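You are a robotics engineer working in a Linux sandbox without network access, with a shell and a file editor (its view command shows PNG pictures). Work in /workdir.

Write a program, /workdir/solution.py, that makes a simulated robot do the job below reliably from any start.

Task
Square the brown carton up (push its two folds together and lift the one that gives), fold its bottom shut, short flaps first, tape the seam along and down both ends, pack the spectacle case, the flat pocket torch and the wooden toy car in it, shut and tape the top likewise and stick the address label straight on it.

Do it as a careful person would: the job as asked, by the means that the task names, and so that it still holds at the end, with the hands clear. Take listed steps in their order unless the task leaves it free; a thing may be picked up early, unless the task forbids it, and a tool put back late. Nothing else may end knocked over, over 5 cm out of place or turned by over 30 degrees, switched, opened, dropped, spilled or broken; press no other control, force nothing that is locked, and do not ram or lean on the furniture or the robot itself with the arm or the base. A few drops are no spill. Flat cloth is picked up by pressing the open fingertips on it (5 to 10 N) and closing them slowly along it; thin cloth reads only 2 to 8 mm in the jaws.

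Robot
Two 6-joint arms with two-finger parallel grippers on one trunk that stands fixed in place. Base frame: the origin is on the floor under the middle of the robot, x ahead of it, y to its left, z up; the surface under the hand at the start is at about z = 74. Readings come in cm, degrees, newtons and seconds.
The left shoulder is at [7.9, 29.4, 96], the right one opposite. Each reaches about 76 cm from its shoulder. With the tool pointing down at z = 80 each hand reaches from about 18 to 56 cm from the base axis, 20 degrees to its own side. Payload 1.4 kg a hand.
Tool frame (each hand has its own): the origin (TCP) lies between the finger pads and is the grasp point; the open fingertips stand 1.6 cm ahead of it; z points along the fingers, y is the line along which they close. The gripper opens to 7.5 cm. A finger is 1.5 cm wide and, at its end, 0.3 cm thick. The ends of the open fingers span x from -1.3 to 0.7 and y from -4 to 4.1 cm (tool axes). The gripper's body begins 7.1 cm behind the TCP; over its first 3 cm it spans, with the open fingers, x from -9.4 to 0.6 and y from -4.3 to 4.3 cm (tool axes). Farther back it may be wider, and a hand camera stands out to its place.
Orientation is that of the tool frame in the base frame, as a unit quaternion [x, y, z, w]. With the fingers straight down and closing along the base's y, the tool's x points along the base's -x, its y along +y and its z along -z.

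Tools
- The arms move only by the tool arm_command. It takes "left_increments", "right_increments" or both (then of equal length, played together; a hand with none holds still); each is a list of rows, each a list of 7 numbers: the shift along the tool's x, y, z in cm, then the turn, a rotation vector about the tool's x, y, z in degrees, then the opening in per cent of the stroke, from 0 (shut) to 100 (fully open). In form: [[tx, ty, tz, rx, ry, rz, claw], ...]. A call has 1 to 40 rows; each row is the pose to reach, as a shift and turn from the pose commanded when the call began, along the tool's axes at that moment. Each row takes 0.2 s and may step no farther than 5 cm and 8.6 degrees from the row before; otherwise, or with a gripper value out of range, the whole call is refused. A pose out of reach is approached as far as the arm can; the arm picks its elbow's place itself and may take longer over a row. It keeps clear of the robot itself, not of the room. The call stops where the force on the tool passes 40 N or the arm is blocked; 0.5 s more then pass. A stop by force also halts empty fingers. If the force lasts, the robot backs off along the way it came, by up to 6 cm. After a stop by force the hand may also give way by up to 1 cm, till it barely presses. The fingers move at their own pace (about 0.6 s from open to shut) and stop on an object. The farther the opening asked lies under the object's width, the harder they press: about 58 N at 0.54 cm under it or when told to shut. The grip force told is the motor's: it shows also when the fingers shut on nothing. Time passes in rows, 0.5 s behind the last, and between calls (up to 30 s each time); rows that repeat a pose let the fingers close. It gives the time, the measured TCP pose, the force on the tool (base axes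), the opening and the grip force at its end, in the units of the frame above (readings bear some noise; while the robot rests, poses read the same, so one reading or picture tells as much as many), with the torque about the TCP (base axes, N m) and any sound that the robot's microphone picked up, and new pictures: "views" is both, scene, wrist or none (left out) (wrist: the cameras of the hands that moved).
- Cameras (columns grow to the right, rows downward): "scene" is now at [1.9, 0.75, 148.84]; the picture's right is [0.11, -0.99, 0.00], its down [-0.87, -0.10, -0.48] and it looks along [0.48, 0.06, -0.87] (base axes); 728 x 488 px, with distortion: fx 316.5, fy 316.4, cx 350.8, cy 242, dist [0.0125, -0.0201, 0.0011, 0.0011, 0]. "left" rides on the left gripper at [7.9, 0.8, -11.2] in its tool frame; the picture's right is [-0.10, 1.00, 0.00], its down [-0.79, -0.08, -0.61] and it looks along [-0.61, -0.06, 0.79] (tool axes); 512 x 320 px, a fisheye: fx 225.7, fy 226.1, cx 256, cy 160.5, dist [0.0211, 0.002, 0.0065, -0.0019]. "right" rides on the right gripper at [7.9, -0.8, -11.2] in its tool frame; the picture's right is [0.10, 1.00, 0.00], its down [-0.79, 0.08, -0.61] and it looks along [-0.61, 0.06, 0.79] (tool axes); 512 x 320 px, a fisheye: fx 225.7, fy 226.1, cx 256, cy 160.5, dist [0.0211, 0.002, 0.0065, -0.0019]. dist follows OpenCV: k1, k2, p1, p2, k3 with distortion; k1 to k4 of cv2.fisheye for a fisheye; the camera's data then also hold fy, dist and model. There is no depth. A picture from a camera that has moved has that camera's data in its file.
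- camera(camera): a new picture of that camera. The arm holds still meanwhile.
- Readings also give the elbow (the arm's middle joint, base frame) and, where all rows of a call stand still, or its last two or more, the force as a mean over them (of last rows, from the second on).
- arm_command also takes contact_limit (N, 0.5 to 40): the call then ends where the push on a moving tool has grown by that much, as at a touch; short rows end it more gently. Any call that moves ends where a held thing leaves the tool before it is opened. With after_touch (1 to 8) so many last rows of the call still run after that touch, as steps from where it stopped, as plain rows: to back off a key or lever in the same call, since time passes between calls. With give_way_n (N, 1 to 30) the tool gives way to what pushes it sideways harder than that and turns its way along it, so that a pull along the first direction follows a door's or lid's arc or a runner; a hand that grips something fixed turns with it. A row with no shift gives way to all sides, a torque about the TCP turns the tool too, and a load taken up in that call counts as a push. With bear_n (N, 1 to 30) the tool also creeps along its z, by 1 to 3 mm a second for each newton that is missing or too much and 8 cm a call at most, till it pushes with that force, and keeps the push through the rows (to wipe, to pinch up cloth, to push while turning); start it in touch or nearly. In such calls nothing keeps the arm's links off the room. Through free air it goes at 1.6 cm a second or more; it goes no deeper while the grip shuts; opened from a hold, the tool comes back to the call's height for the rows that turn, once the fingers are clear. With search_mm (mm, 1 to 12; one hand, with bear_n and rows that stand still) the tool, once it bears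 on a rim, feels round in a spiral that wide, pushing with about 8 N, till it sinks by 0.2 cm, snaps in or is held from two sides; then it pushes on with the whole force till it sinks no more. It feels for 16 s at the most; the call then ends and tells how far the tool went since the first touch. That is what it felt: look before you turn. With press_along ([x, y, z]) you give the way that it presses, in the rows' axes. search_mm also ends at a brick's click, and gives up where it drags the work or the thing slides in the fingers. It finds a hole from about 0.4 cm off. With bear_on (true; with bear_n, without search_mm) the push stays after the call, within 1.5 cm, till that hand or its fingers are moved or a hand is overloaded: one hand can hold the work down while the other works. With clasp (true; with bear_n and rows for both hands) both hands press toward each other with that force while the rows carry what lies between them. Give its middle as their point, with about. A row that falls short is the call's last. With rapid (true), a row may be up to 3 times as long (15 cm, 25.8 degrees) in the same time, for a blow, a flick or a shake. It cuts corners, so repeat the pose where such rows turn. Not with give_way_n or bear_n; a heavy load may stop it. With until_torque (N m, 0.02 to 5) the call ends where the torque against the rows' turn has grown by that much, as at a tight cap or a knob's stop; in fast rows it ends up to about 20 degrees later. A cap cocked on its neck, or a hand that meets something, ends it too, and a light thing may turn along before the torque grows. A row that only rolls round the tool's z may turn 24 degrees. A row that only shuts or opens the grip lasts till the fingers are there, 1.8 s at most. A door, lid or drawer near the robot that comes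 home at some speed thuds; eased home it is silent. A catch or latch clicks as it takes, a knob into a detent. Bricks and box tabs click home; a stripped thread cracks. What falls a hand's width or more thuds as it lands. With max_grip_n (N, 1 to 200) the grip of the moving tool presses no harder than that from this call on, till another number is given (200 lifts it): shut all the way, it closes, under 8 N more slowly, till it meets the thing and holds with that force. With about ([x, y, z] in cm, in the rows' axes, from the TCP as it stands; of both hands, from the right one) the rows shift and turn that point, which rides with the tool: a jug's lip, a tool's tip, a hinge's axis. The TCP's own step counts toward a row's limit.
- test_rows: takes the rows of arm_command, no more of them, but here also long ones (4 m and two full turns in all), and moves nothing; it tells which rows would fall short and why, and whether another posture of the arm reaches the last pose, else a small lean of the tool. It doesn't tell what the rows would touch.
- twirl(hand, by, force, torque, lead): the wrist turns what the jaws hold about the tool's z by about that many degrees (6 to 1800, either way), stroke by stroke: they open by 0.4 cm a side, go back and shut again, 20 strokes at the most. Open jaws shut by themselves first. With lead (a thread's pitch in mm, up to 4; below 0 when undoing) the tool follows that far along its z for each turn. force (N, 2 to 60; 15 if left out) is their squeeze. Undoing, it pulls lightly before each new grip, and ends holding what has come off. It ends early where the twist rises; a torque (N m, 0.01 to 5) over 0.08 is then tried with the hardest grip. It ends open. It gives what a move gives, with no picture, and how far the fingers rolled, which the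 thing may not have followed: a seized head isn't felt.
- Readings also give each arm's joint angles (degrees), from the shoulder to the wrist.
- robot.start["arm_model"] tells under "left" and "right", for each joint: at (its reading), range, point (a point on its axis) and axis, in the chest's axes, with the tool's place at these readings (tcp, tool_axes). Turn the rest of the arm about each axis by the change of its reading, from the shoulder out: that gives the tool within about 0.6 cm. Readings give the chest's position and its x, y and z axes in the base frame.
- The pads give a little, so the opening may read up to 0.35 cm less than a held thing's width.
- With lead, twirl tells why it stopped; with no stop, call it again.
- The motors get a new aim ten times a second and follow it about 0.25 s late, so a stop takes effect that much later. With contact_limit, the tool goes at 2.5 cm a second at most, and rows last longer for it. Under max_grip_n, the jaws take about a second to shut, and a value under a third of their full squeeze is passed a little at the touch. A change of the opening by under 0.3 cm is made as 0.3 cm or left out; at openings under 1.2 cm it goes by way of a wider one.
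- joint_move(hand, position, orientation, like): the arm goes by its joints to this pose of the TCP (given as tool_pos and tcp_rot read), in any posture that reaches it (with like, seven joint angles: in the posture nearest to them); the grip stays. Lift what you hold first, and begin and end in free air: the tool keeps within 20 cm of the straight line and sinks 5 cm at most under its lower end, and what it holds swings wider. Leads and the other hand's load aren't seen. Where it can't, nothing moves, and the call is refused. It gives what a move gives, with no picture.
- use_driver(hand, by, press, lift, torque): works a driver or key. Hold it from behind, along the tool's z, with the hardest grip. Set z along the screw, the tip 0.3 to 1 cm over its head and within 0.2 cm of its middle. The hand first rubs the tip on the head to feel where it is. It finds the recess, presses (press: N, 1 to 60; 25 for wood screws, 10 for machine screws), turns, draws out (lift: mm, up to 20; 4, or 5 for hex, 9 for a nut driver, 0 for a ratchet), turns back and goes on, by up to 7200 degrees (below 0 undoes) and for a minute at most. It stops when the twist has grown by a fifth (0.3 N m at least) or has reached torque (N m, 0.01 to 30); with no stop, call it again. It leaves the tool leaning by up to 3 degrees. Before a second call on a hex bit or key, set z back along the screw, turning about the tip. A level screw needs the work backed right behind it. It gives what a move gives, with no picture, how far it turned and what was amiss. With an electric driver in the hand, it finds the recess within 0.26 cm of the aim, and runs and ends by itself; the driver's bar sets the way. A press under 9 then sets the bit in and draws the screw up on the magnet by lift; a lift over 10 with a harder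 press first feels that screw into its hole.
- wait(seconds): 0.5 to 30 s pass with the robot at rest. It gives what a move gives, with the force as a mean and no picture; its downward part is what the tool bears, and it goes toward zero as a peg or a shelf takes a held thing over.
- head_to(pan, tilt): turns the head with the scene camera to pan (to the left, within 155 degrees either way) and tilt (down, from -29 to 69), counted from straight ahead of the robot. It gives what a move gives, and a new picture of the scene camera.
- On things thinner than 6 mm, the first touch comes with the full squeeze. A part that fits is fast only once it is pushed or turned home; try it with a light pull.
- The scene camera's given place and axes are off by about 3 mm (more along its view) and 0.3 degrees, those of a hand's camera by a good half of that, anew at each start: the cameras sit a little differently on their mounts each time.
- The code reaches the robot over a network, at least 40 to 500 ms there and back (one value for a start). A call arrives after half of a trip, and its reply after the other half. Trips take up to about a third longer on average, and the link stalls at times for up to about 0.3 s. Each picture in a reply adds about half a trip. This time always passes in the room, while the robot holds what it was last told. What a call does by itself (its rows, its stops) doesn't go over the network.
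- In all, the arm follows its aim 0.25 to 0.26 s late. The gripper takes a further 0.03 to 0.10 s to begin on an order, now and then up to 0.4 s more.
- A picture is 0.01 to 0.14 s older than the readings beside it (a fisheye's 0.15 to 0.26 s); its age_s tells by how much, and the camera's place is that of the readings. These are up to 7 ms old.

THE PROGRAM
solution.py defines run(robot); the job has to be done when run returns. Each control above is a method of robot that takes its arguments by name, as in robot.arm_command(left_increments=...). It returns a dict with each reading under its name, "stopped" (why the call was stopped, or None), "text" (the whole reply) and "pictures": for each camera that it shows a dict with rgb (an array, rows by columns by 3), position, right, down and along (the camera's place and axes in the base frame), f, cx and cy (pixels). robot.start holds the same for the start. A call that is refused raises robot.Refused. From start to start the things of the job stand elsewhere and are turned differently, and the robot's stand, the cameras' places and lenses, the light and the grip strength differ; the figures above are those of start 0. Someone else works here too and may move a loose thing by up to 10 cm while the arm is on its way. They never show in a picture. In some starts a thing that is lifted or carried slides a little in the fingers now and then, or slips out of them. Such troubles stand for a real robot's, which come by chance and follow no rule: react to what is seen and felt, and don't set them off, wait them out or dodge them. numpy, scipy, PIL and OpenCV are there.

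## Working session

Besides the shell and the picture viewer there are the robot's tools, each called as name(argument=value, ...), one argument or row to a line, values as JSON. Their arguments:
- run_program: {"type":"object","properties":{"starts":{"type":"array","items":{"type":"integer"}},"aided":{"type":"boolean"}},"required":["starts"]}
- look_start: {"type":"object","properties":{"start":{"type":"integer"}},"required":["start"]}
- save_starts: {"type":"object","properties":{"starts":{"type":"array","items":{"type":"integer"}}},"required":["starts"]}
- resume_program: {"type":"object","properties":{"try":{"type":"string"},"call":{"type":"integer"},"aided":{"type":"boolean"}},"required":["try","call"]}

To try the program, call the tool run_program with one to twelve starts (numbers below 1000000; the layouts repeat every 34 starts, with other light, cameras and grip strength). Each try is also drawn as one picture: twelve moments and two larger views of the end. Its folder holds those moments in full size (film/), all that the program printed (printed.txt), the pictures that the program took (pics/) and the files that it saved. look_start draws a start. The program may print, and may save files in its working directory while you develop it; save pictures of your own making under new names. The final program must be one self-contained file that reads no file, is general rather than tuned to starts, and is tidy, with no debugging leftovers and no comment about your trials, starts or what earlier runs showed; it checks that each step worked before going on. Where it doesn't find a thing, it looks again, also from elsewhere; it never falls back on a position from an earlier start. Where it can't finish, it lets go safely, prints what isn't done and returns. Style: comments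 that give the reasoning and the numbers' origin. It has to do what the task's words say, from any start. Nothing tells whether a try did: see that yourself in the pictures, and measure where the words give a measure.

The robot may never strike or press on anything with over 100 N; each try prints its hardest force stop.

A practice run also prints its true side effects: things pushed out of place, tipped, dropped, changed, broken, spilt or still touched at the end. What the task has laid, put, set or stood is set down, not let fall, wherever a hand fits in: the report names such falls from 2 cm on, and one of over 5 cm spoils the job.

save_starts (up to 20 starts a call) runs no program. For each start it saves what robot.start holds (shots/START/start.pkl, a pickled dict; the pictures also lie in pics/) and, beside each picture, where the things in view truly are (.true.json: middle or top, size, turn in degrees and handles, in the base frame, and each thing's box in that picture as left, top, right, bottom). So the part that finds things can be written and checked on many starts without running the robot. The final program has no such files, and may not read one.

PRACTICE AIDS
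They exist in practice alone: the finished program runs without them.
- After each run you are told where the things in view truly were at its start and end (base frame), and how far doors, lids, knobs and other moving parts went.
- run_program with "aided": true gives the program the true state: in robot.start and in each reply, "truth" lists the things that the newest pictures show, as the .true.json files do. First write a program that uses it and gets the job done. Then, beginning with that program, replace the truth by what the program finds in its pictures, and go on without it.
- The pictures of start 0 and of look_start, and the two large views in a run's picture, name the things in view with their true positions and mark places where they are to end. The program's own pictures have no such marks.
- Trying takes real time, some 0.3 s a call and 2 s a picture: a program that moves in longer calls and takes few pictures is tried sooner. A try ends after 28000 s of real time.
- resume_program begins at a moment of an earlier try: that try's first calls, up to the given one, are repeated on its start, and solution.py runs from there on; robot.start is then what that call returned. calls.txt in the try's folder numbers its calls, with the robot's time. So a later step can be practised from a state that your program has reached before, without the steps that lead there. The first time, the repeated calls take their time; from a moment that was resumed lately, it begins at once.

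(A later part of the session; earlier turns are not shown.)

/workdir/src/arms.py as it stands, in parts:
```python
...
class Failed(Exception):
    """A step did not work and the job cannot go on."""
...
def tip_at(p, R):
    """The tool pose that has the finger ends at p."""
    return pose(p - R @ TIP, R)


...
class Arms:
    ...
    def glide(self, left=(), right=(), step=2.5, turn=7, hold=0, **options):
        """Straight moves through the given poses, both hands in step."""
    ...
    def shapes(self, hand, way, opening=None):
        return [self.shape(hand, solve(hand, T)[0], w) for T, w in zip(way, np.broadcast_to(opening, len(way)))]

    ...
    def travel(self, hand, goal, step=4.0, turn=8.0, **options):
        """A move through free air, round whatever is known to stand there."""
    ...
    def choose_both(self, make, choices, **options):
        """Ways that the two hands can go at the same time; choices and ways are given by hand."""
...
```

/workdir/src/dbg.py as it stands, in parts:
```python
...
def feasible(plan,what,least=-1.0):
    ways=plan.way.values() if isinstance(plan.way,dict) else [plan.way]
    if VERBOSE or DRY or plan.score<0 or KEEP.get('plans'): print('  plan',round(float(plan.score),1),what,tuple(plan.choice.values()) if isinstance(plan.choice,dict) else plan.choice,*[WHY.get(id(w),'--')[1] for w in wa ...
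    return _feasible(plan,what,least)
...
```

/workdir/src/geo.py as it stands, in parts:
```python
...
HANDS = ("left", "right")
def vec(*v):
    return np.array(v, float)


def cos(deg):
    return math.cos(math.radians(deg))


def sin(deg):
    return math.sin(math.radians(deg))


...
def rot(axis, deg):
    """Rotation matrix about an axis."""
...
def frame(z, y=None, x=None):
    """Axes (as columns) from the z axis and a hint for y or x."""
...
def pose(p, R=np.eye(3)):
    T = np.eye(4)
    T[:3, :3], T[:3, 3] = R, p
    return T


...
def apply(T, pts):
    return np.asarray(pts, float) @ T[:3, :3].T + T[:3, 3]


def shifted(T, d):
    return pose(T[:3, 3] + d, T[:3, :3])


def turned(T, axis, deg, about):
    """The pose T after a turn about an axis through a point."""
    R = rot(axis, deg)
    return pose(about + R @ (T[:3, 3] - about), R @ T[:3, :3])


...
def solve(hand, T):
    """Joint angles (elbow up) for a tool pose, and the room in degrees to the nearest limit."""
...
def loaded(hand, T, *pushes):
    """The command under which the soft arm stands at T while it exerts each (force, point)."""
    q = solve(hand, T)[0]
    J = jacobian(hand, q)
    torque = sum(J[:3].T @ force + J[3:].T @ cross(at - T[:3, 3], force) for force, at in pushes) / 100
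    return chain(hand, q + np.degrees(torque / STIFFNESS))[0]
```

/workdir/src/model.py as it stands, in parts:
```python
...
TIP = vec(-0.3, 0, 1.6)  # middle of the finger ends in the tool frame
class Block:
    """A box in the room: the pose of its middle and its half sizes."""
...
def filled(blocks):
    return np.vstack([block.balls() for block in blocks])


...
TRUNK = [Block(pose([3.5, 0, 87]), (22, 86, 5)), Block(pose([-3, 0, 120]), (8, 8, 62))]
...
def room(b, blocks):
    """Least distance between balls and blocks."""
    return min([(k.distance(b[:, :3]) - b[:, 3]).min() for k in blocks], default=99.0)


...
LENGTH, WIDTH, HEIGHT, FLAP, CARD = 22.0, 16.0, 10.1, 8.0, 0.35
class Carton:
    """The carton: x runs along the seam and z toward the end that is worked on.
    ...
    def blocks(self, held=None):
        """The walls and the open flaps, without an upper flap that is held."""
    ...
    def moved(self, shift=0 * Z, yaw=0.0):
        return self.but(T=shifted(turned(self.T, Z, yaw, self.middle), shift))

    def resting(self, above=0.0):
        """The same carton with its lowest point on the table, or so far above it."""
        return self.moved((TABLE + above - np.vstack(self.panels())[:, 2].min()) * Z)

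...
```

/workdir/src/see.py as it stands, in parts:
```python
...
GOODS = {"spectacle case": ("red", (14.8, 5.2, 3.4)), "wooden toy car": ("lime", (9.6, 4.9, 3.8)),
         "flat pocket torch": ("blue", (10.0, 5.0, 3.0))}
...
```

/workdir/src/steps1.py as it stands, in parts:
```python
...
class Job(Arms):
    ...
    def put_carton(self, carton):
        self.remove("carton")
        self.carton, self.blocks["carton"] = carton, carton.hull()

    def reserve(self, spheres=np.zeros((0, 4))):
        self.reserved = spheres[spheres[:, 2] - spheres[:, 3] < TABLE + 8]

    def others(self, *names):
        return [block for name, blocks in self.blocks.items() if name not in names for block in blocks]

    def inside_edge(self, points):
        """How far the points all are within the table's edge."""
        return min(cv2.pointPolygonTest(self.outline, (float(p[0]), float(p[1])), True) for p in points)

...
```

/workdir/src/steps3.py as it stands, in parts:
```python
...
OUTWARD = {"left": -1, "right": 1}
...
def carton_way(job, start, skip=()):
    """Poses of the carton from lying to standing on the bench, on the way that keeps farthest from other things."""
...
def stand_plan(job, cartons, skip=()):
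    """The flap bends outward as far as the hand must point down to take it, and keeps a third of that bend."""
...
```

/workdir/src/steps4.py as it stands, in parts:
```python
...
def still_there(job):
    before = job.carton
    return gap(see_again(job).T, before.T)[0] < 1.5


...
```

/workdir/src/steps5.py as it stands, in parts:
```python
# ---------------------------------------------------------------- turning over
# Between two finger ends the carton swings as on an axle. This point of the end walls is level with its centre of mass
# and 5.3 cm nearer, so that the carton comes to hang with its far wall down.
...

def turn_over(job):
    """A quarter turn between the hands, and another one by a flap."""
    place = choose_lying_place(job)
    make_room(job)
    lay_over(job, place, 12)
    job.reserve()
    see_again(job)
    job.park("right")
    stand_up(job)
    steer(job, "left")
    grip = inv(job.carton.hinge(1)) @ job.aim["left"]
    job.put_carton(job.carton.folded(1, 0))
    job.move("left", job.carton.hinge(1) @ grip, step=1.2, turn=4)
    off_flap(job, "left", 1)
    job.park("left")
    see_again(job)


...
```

```bash
cd /workdir
python3 - <<'E'
s=open('/workdir/src/steps5.py').read()
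old=s[s.index("# Between two finger ends"):s.index("def turn_over")]
new='''# Between two finger ends the carton swings as on an axle. This point of the end walls is about level with its centre of
# mass and nearer, so that the carton comes to hang with its far wall down once it is lifted by 5.5 cm.
AXLE, LIFT = vec(0, -4.2, -1.6), 8.0


def laid_over(carton, shift):
    """The carton after that quarter turn and a shift, seen from its open end."""
    T = turned(carton.T, carton.seam, -90, apply(carton.T, AXLE)) @ pose(0 * Z, rot(X, 180))
    return Carton(T, carton.shear, carton.lower, carton.upper).moved(shift).resting()


def squeezing(hand, T, force, carton):
    return loaded(hand, T, (-force * OUTWARD[hand] * carton.seam, apply(T, TIP)))


def clasp_plan(job, shift, skip=()):
    """The hands only shift, for the carton slides out between finger ends that turn. They keep out of its swing."""
    carton = job.carton
    swing = Block(carton.T @ pose(AXLE + 4 * Z), (LENGTH + 2 * CARD, 28, 36))

    def way(hand, pitch, inward, roll):
        out = OUTWARD[hand] * X
        R = frame(cos(inward) * (cos(pitch) * Y - sin(pitch) * Z) - sin(inward) * out, x=-out) @ rot(Z, roll)
        T, out = carton.T @ tip_at(AXLE + out * (LENGTH / 2 + 0.9), R), OUTWARD[hand] * carton.seam
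        held = [T, shifted(T, LIFT * Z), shifted(T, shift + 0.8 * Z)]
        if all(solve(hand, squeezing(hand, H, 22, carton))[1] > 2 for H in held):
            return [shifted(T, 3 * out), *held, shifted(held[-1], 4 * out + 2 * Z)]

    work = [[swing]] * 3 + [laid_over(carton, shift).blocks()] * 2
    return job.choose_both(way, [range(0, 91, 15), (35, 45, 60, 75), (0, 90, -90, 180)], opening=0, enough=2.5, work=work,
                           cost=lambda pitch, inward, roll: 0.01 * (75 - inward), skip=["carton", *skip])


def choose_lying_place(job):
    """How far to shift the carton so that it can be stood up again, were the loose things away. Reserves the room."""
    loose, best = ["tape gun", *GOODS], (-99, None, None)
    for along, across in sorted(itertools.product((0, -4, 4, 8), (0, 4, 8, 12)), key=lambda p: math.dist(p, (0, 4))):
        shift = along * job.carton.seam + across * job.carton.across
        cartons = carton_way(job, laid_over(job.carton, shift), loose)
        spheres = np.vstack([filled(c.blocks()) for c in cartons[:-1]])
        score = min(room(spheres, job.others("carton", *loose) + TRUNK) - 0.5, job.inside_edge([cartons[0].middle]) - 7)
        plans = []
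        for plan in (lambda: stand_plan(job, cartons, loose), lambda: clasp_plan(job, shift, loose)):
            if score > best[0]:
                plans.append(plan())
                score = min(score, plans[-1].score)
        if score > best[0]:
            ways = [("left", plans[0].way), *plans[1].way.items()]
            best = (score, shift, np.vstack([spheres, *[b for hand, way in ways for b in job.shapes(hand, way, 0)]]))
        if score > 0.5:
            break
    if best[1] is None:
        raise Failed("found no place to turn the carton over")
    job.reserve(best[2])
    return best[1]


def lay_over(job, shift, force):
    """Lifts the carton between the hands till it has swung round, and lays it on its far wall."""
    carton, plan = job.carton, feasible(clasp_plan(job, shift), "clasp the carton", -2)
    for hand in HANDS:
        job.opening[hand] = 0
        job.travel(hand, plan.way[hand][0])
    if still_there(job):
        stages = [(1, 0), (1, force), (1, force), (2, force), (3, force), (3, 0)]
        job.glide(**{h: [squeezing(h, plan.way[h][i], push, carton) for i, push in stages] for h in HANDS}, step=0.7)
        job.glide(**{hand: plan.way[hand][-1:] for hand in HANDS}, step=1.5)
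        job.put_carton(laid_over(carton, shift))


'''
s=s.replace(old,new).replace("place = choose_lying_place(job)","shift = choose_lying_place(job)").replace("lay_over(job, place, 12)","lay_over(job, shift, 18)")
open('/workdir/src/steps5.py','w').write(s)
E
./build e33; LIM=0.3 ./py tools/dry.py -h
```

```text
0: cpu 3 46 -20 -55 moves 5 | 1: cpu 4 46 -20 -55 moves 6 | 2: cpu 4 46 -20 -55 moves 7 | 3: cpu 3 46 -20 -55 moves 6 | 4: cpu 4 46 -20 -55 moves 5 | 5: cpu 3 47 -20 -55 moves 6 | 6: cpu 0 45 -22 -55 moves 0 | 7: cpu 3 47 -20 -55 moves 7 | 8: cpu 3 47 -20 -55 moves 7 | 9: cpu 4 41 -20 -55 moves 7 | 10: cpu 4 47 -20 -55 moves 8 | 11: cpu 2 47 -20 -55 moves 2 | 12: cpu 3 38 -20 -55 moves 7 | 13: cpu 3 46 -20 -55 moves 8 | 14: cpu 4 47 -20 -55 moves 7 | 15: cpu 4 46 -20 -55 moves 8 | 16: cpu 1 46 -20 -55 moves 0 | 17: cpu 4 46 -20 -55 moves 7 | 18: cpu 3 47 -20 -55 moves 6 | 19: cpu 4 46 -20 -55 moves 8 | 20: cpu 4 46 -20 -55 moves 8 | 21: cpu 3 46 -20 -55 moves 7 | 22: cpu 3 45 -26 -55 moves 2 | 23: cpu 0 46 -20 -55 moves 1 | 24: cpu 3 47 -20 -55 moves 7 | 25: cpu 6 44 -20 -55 moves 1 | 26: cpu 2 46 -20 -55 moves 3 | 27: cpu 3 46 -20 -55 moves 7 | 28: cpu 4 45 -20 -55 moves 7 | 29: cpu 3 46 -20 -55 moves 7 | 30: cpu 3 46 -20 -55 moves 6 | 31: cpu 2 43 -20 -55 moves 4 | 32: cpu 3 46 -20 -55 moves 9 | 33: cpu 4 43 -20 -55 moves 7
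start  => 0:0 1:0 2:0 3:0 4:0 5:0 7:0 8:0 (+22)
clasp the carton l q3@0 r tape gun@0 => 2:0.2 4:0.2 17:0.2 
reach the flat pocket torch r reach@0 => 5:-5.0 32:-1.4 
FAILED Failed('found no way to reach the flat pocket torch') 1164', 'take_good:1135', 'take:1073', 'plan:1132'] => 5 
move the tape gun r reach@0 => 6:-2.5 23:-5.4 
FAILED Failed('found no way to move the tape gun') gun:1187', 'take:1073', 'noted:1185', 'plan:1202'] => 6 23 
move the tape gun r reach@1 => 10:-0.4 
put the spectacle case aside None -  => 11:-99.0 
FAILED Failed('found no way to put the spectacle case aside') pack_good:1956', 'move_good:1174'] => 11 26 
reach the wooden toy car r carton@1 => 16:-1.3 
put the wooden toy car aside None -  => 16:-99.0 
FAILED Failed('found no way to put the wooden toy car aside') make_room:1235', 'move_good:1174'] => 16 
FAILED Failed('found no place to turn the carton over') turn_over:1905', 'choose_lying_place:1885'] => 22 
reach the flat pocket torch l carton@1 => 23:-1.3 26:-0.3 
reach the flat pocket torch l carton@0 => 24:-0.0 
reach the flat pocket torch r carton@1 => 25:-0.5 
reach the wooden toy car l own@0 => 25:0.2 
FAILED Failed('found no free way for the left arm') ood:1135', 'take:1075', 'travel:610', 'route:606'] => 25 
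put the spectacle case aside l carton@1 => 26:-1.6 
move the tape gun r table@1 => 32:0.1 
clasp the carton l flat pocket torch@3 r tape gun@0 => 33:0.2 
```

```bash
cd /workdir && ls && wc -l src/*.py && cat build
```

```text
__pycache__
build
last
pics
py
runs
shots
show
solution.py
src
start0
tools
view
   277 src/arms.py
    38 src/base0.py
   118 src/dbg.py
   135 src/dev.py
    22 src/e1.py
    39 src/e10.py
    50 src/e11.py
    48 src/e12.py
    58 src/e13.py
    36 src/e14.py
    45 src/e15.py
    53 src/e16.py
    57 src/e17.py
    50 src/e18.py
    47 src/e19.py
    12 src/e2.py
    54 src/e20.py
    38 src/e21.py
    47 src/e22.py
    64 src/e23.py
    59 src/e24.py
    49 src/e25.py
    40 src/e26.py
    29 src/e3.py
     4 src/e30.py
     8 src/e31.py
     5 src/e32.py
     5 src/e33.py
     8 src/e34.py
    25 src/e35.py
    20 src/e4.py
    26 src/e5.py
    29 src/e6.py
    17 src/e7.py
    21 src/e8.py
    30 src/e9.py
   233 src/geo.py
   164 src/model.py
   239 src/see.py
   127 src/steps1.py
   198 src/steps2.py
   298 src/steps3.py
   293 src/steps4.py
   148 src/steps5.py
    34 src/x.py
  3397 total
#!/bin/bash
# ./build e9 [RUN CALL] -> dev solution (with the commanded state of that moment)
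cd /workdir; (cat src/geo.py src/model.py src/arms.py src/see.py $(ls src/steps*.py 2>/dev/null) src/dbg.py src/$1.py; [ -n "$2" ] && python3 tools/resume.py $2 "$3") > solution.py; python3 -m py_compile solution.py
```

```bash
cd /workdir && cat src/geo.py src/model.py
```

```text
import itertools
import math
from collections import namedtuple
from functools import partial

import numpy as np
import cv2
from scipy.optimize import minimize
from scipy.spatial.transform import Rotation as Rot

X, Y, Z = np.eye(3)
HANDS = ("left", "right")


def vec(*v):
    return np.array(v, float)


def cos(deg):
    return math.cos(math.radians(deg))


def sin(deg):
    return math.sin(math.radians(deg))


def acos(c):
    return math.degrees(math.acos(max(-1.0, min(1.0, c))))


def unit(v):
    v = np.asarray(v, float)
    return v / math.sqrt(v @ v)


def cross(a, b):
    return vec(a[1] * b[2] - a[2] * b[1], a[2] * b[0] - a[0] * b[2], a[0] * b[1] - a[1] * b[0])


def rot(axis, deg):
    """Rotation matrix about an axis."""
    (x, y, z), c, s = unit(axis).tolist(), cos(deg), sin(deg)
    t = 1 - c
    return np.array([[c + x * x * t, x * y * t - z * s, x * z * t + y * s],
                     [x * y * t + z * s, c + y * y * t, y * z * t - x * s],
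                     [x * z * t - y * s, y * z * t + x * s, c + z * z * t]])


def rotvec(R):
    return Rot.from_matrix(R).as_rotvec(degrees=True)


def from_rotvec(v):
    return Rot.from_rotvec(np.array(v, float), degrees=True).as_matrix()


def frame(z, y=None, x=None):
    """Axes (as columns) from the z axis and a hint for y or x."""
    z = unit(z)
    if y is not None:
        y = unit(y - z * np.dot(y, z))
        return np.column_stack([cross(y, z), y, z])
    x = unit(x - z * np.dot(x, z))
    return np.column_stack([x, cross(z, x), z])


def heading(deg):
    return vec(cos(deg), sin(deg), 0)


def bearing(v):
    return math.degrees(math.atan2(v[1], v[0]))


def wrap(deg, period=360):
    return (deg + period / 2) % period - period / 2


def pose(p, R=np.eye(3)):
    T = np.eye(4)
    T[:3, :3], T[:3, 3] = R, p
    return T


def inv(T):
    return pose(-T[:3, :3].T @ T[:3, 3], T[:3, :3].T)


def apply(T, pts):
    return np.asarray(pts, float) @ T[:3, :3].T + T[:3, 3]


def shifted(T, d):
    return pose(T[:3, 3] + d, T[:3, :3])


def turned(T, axis, deg, about):
    """The pose T after a turn about an axis through a point."""
    R = rot(axis, deg)
    return pose(about + R @ (T[:3, 3] - about), R @ T[:3, :3])


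def gap(A, B):
    """Distance (cm) and angle (degrees) between two poses."""
    return np.linalg.norm(A[:3, 3] - B[:3, 3]), acos((np.sum(A[:3, :3] * B[:3, :3]) - 1) / 2)


def blend(A, B, t):
    turn = from_rotvec(rotvec(A[:3, :3].T @ B[:3, :3]) * t)
    return pose(A[:3, 3] * (1 - t) + B[:3, 3] * t, A[:3, :3] @ turn)


DOWN = frame(-Z, y=Y)

# ---------------------------------------------------------------- kinematics
# Link lengths from arm_model. The angles here are the same for both arms: yaw, shoulder,
# elbow, wrist pitch, wrist yaw, roll; all zero is upper arm upright and tool straight ahead.
BASE = {"left": vec(6, 30, 96), "right": vec(6, -30, 96)}
UPPER, FORE, WRIST, TOOL = vec(0, 0, 26.4), vec(24.5, 0, 6), vec(7.4, 0, 0), vec(16.63, 0, -4.4)
TOOL_AXES = frame(X, y=Y)
Q_LO, Q_HI = vec(-148, -88, -88, -88, -88, -118), vec(148, 118, 85, 88, 88, 118)


def angles_of(hand, reading):
    a, side = reading, (1 if hand == "right" else -1)
    return vec(side * a[0], a[1], a[3] - 90, a[4], -side * (a[5] - 90), side * a[6])


def chain(hand, q):
    """Tool pose and the places of shoulder, elbow, wrist pitch and wrist yaw joints."""
    R = rot(Z, q[0])
    pts = [BASE[hand] + R @ vec(2, 0, 0)]
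    for a, link in zip(q[1:4], (UPPER, FORE, WRIST)):
        R = R @ rot(Y, a)
        pts.append(pts[-1] + R @ link)
    R = R @ rot(Z, q[4]) @ rot(X, q[5])
    return pose(pts[-1] + R @ TOOL, R @ TOOL_AXES), np.array(pts)


def solve(hand, T):
    """Joint angles (elbow up) for a tool pose, and the room in degrees to the nearest limit."""
    R = T[:3, :3] @ TOOL_AXES.T
    w = T[:3, 3] - R @ TOOL - BASE[hand]
    yaw = bearing(w)
    M = rot(Z, -yaw) @ R
    pitch, swing, roll = bearing((M[0, 0], -M[2, 0])), 90 - acos(M[1, 0]), bearing((M[1, 1], -M[1, 2]))
    r = math.hypot(w[0], w[1]) - 2 - WRIST[0] * cos(pitch)
    h = w[2] + WRIST[0] * sin(pitch)
    a, b, d = UPPER[2], math.hypot(*FORE), math.hypot(r, h)
    shoulder = bearing((h, r)) - acos((d * d + a * a - b * b) / (2 * a * d))
    elbow = acos((d * d - a * a - b * b) / (2 * a * b)) - bearing((FORE[2], FORE[0]))
    q = vec(yaw, shoulder, elbow, wrap(pitch - shoulder - elbow), swing, roll)
    # A nearly straight elbow counts as a limit too: 1 cm of reach is worth 5 degrees.
    return q, min((q - Q_LO).min(), (Q_HI - q).min(), 5 * (a + b - 0.3 - d))


# ---------------------------------------------------------------- cameras
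class View:
    """One picture with its camera model."""

    def __init__(self, pic):
        self.rgb = np.ascontiguousarray(pic["rgb"])
        self.T = pose(pic["position"], np.column_stack([pic["right"], pic["down"], pic["along"]]))
        u, _, vt = np.linalg.svd(self.T[:3, :3])
        self.T[:3, :3] = u @ vt
        self.K = np.array([[pic["f"], 0, pic["cx"]], [0, pic.get("fy", pic["f"]), pic["cy"]], [0, 0, 1.0]])
        self.dist = np.array(pic.get("dist", np.zeros(5)), float)
        self.fisheye = pic.get("model") == "fisheye"

    def project(self, pts):
        c = apply(inv(self.T), pts)
        x, y, z = c[..., 0], c[..., 1], c[..., 2]
        k = self.dist
        if self.fisheye:
            r = np.hypot(x, y) + 1e-9
            t = np.arctan2(r, z)
            s = t * (1 + k[0] * t**2 + k[1] * t**4 + k[2] * t**6 + k[3] * t**8) / r
            u, v = x * s, y * s
        else:
            z = np.maximum(z, 1e-3)
            x, y = np.clip(x / z, -1.6, 1.6), np.clip(y / z, -1.6, 1.6)
            r2 = x * x + y * y
            s = 1 + k[0] * r2 + k[1] * r2**2 + k[4] * r2**3
            u = x * s + 2 * k[2] * x * y + k[3] * (r2 + 2 * x * x)
            v = y * s + k[2] * (r2 + 2 * y * y) + 2 * k[3] * x * y
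        return np.stack([u * self.K[0, 0] + self.K[0, 2], v * self.K[1, 1] + self.K[1, 2]], -1)

    def rays(self, px):
        px = np.asarray(px, float).reshape(-1, 1, 2)
        if self.fisheye:
            n = (px[:, 0] - self.K[:2, 2]) / np.diag(self.K)[:2]
            s = np.linalg.norm(n, axis=1) + 1e-9
            t, k = s.copy(), self.dist
            for _ in range(6):
                t = s / (1 + k[0] * t**2 + k[1] * t**4 + k[2] * t**6 + k[3] * t**8)
            d = np.column_stack([n * (np.sin(t) / s)[:, None], np.cos(t)])
        else:
            n = cv2.undistortPoints(px, self.K, self.dist)[:, 0]
            d = np.column_stack([n, np.ones(len(n))])
            d /= np.linalg.norm(d, axis=1)[:, None]
        return d @ self.T[:3, :3].T

    def on_plane(self, px, point, normal=Z):
        d, o = self.rays(px), self.T[:3, 3]
        return o + d * (np.dot(point - o, normal) / (d @ normal))[:, None]

    def warp(self, origin, du, dv, size, image=None):
        """Square-on picture of a plane: pixel (i, j) shows origin + i * du + j * dv."""
        i, j = np.meshgrid(np.arange(size[0]), np.arange(size[1]))
        px = self.project(origin + i[..., None] * du + j[..., None] * dv).astype(np.float32)
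        return cv2.remap(self.rgb if image is None else image, px[..., 0], px[..., 1], cv2.INTER_LINEAR)


def jacobian(hand, q):
    """Rows: TCP shift (cm) and turn (rad) for a radian of each joint."""
    T, pts = chain(hand, q)
    R = rot(Z, q[0])
    side = R @ Y
    axes = [Z, side, side, side, R @ rot(Y, q[1] + q[2] + q[3]) @ Z, T[:3, 2]]
    points = [BASE[hand], *pts, pts[3]]
    return np.array([[*cross(a, T[:3, 3] - p), *a] for a, p in zip(axes, points)]).T


# Stiffness of the joints (N m / rad), fitted to the lag and the force read while pressing.
STIFFNESS = vec(300, 280, 200, 15, 14, 10.3)


def loaded(hand, T, *pushes):
    """The command under which the soft arm stands at T while it exerts each (force, point)."""
    q = solve(hand, T)[0]
    J = jacobian(hand, q)
    torque = sum(J[:3].T @ force + J[3:].T @ cross(at - T[:3, 3], force) for force, at in pushes) / 100
    return chain(hand, q + np.degrees(torque / STIFFNESS))[0]


# ---------------------------------------------------------------- shapes
TABLE = 74.0
TIP = vec(-0.3, 0, 1.6)  # middle of the finger ends in the tool frame


class Block:
    """A box in the room: the pose of its middle and its half sizes."""

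    def __init__(self, T, size):
        self.T, self.half = T, np.asarray(size, float) / 2

    def distance(self, pts):
        d = np.abs((pts - self.T[:3, 3]) @ self.T[:3, :3]) - self.half
        return np.linalg.norm(np.maximum(d, 0), axis=-1) + np.minimum(d.max(-1), 0)

    def balls(self, radius=1.5):
        """Balls that roughly fill the block."""
        radius = min(radius, *self.half)
        rows = [np.linspace(radius - h, h - radius, int(np.ceil(h / 2))) if h > 2 else [0] for h in self.half]
        middles = apply(self.T, list(itertools.product(*rows)))
        return np.column_stack([middles, np.full(len(middles), radius)])


def filled(blocks):
    return np.vstack([block.balls() for block in blocks])


# The plate that carries the arms and the mast of the head, measured in the scene picture.
TRUNK = [Block(pose([3.5, 0, 87]), (22, 86, 5)), Block(pose([-3, 0, 120]), (8, 8, 62))]

# Balls (x, y, z, radius) that cover a finger, with y counted from its pad, and the rest of a hand.
FINGER = np.array([[0.3, 0.15, 1.35, 0.25], [-1, 0.15, 1.35, 0.25], [0.1, 0.5, -1.5, 0.5], [-3.1, 0.5, -1.5, 0.5],
                   [-0.3, 1.0, -4.8, 1.0], [-4.4, 1.0, -4.8, 1.0], [-8.4, 1.0, -5.2, 1.0]])
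FINGER_ENDS = [0, 1, 2, 7, 8, 9]
PALM = np.array([[x, y, -8.3, 1.4] for x in (-0.6, -4.4, -8.2) for y in (-3.1, 0, 3.1)]
                + [[-4.4, 0, -12.5, 3.6], [-4.4, 0, -16.6, 4.0], [3, 0, -11.8, 1.0], [8.2, 0, -11.8, 2.4]])


def balls(hand, q, opening=0.0):
    """Balls that cover the hand and the arm, in the base frame."""
    T, joints = chain(hand, q)
    finger = FINGER + vec(0, opening / 2, 0, 0)
    local = np.vstack([finger, finger * vec(1, -1, 1, 1), PALM])
    shoulder, elbow, wrist = joints[:3]
    motor = joints[3] + 7 * rot(Z, q[0]) @ rot(Y, sum(q[1:4])) @ Z
    arm = [[*motor, 3.3], [*wrist, 4.5], [*elbow, 5.5]] + [[*(elbow + (wrist - elbow) * t), 4.5] for t in (0.25, 0.5, 0.75)]
    arm += [[*(shoulder + (elbow - shoulder) * t), 4.0] for t in (0.5, 0.75)]
    return np.vstack([np.column_stack([apply(T, local[:, :3]), local[:, 3]]), arm])


def room(b, blocks):
    """Least distance between balls and blocks."""
    return min([(k.distance(b[:, :3]) - b[:, 3]).min() for k in blocks], default=99.0)


def apart(a, b):
    """Least distance between two sets of balls."""
    return (np.linalg.norm(a[:, None, :3] - b[None, :, :3], axis=-1) - a[:, None, 3] - b[None, :, 3]).min()


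def own_room(hand, b):
    """Distance of the hand and wrist from the trunk and from the arm's own shoulder and upper arm."""
    own = np.vstack([b[-2:], [[*BASE[hand], 6.0]]])
    return min(room(b[:-6], TRUNK), apart(b[:-6], own))


# The carton's inner sizes, the length of its flaps and the card's thickness. The creases of the
# short flaps lie one card lower than those of the long ones, which are to lie on top.
LENGTH, WIDTH, HEIGHT, FLAP, CARD = 22.0, 16.0, 10.1, 8.0, 0.35


class Carton:
    """The carton: x runs along the seam and z toward the end that is worked on.

    Its sides are counted round z from +x on, so that 0 and 2 are the short ones. The flaps' angles
    are 0 when open and 90 when shut; None stands for an end that is taped or of no interest.
    """

    def __init__(self, T, shear=90, upper=(0, 0, 0, 0), lower=(0, 0, 0, 0)):
        self.T, self.shear, self.upper, self.lower = T, shear, upper, lower
        self.middle, self.seam, self.axis = T[:3, 3], T[:3, 0], T[:3, 2]
        self.across = rot(self.axis, shear) @ self.seam

    def but(self, **changes):
        return Carton(**{**dict(T=self.T, shear=self.shear, upper=self.upper, lower=self.lower), **changes})

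    def side(self, k):
        """Middle of a wall's inner face, the way along it, the way out of it, and its length."""
        sign = 1 if k < 2 else -1
        if k % 2:
            p, along, length = self.across * WIDTH / 2, -self.seam, LENGTH
        else:
            p, along, length = self.seam * LENGTH / 2, self.across, WIDTH
        return self.middle + sign * p, sign * along, sign * cross(along, self.axis), length

    def flap(self, k, angle, end=1):
        """Middle of a flap's crease, the way from there to its edge, and the way out of its outer face."""
        p, _, out, _ = self.side(k)
        up = end * self.axis
        crease = p + up * (HEIGHT / 2 - (0 if k % 2 else 0.4))
        return crease, up * cos(angle) - out * sin(angle), out * cos(angle) + up * sin(angle)

    def hinge(self, k, angle=None):
        """The frame of an upper flap: x runs along its crease, z from there toward its edge."""
        crease, edge, face = self.flap(k, self.upper[k] if angle is None else angle)
        return pose(crease + CARD / 2 * face, frame(edge, x=self.side(k)[1]))

    def folded(self, k, angle):
        return self.but(upper=(*self.upper[:k], angle, *self.upper[k + 1:]))

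    def on_flap(self, k, angle, reach, along=0.0, above=0.0):
        """A point on or above the outer face of an upper flap."""
        crease, edge, face = self.flap(k, angle)
        return crease + reach * edge + along * self.side(k)[1] + (CARD + above) * face

    def blocks(self, held=None):
        """The walls and the open flaps, without an upper flap that is held."""
        found = []
        for k in range(4):
            p, along, out, length = self.side(k)
            found.append(Block(pose(p + out * CARD / 2, frame(out, x=along)), (length, HEIGHT, CARD)))
            for end, angles in ((1, self.upper), (-1, self.lower)):
                if angles is not None and (end, k) != (1, held):
                    crease, edge, face = self.flap(k, angles[k], end)
                    middle = crease + edge * FLAP / 2 + face * CARD / 2
                    found.append(Block(pose(middle, frame(face, x=along)), (length, FLAP, CARD)))
        return found

    def panels(self):
        """The corners of each wall, open flap and shut end."""
        found = []
        for k in range(4):
            p, along, out, length = self.side(k)
            ends = np.outer((-1, 1), along * length / 2)
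            found.append(np.vstack([p + out * CARD + ends + e * self.axis * HEIGHT / 2 for e in (1, -1)]))
            for end, angles in ((1, self.upper), (-1, self.lower)):
                if angles is not None:
                    crease, edge, face = self.flap(k, angles[k], end)
                    found.append(np.vstack([crease + face * CARD + ends * 0.97 + r * edge for r in (0, FLAP)]))
        walls = np.vstack(found[::len(found) // 4])
        for end, angles in ((1, self.upper), (-1, self.lower)):
            if angles is None:
                found.append(walls[end * (walls - self.middle) @ self.axis > 0] + end * CARD * self.axis)
        return found

    def moved(self, shift=0 * Z, yaw=0.0):
        return self.but(T=shifted(turned(self.T, Z, yaw, self.middle), shift))

    def resting(self, above=0.0):
        """The same carton with its lowest point on the table, or so far above it."""
        return self.moved((TABLE + above - np.vstack(self.panels())[:, 2].min()) * Z)

    def hull(self):
        """Solid blocks round the body and round the flaps of each end, for moves through free air."""
        found = [Block(self.T, (LENGTH + 2 * CARD + WIDTH * abs(cos(self.shear)), WIDTH + 2 * CARD, HEIGHT))]
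        for end, angles in ((1, self.upper), (-1, self.lower)):
            if angles is not None:
                height = FLAP * max(0.05, max(cos(a) for a in angles))
                wider = 2 * FLAP * max(0, sin(-min(angles)))
                size = (2 * found[0].half[0] + wider, 2 * found[0].half[1] + wider, height)
                found.append(Block(self.T @ pose([0, 0, end * (HEIGHT + height) / 2]), size))
        return found
```

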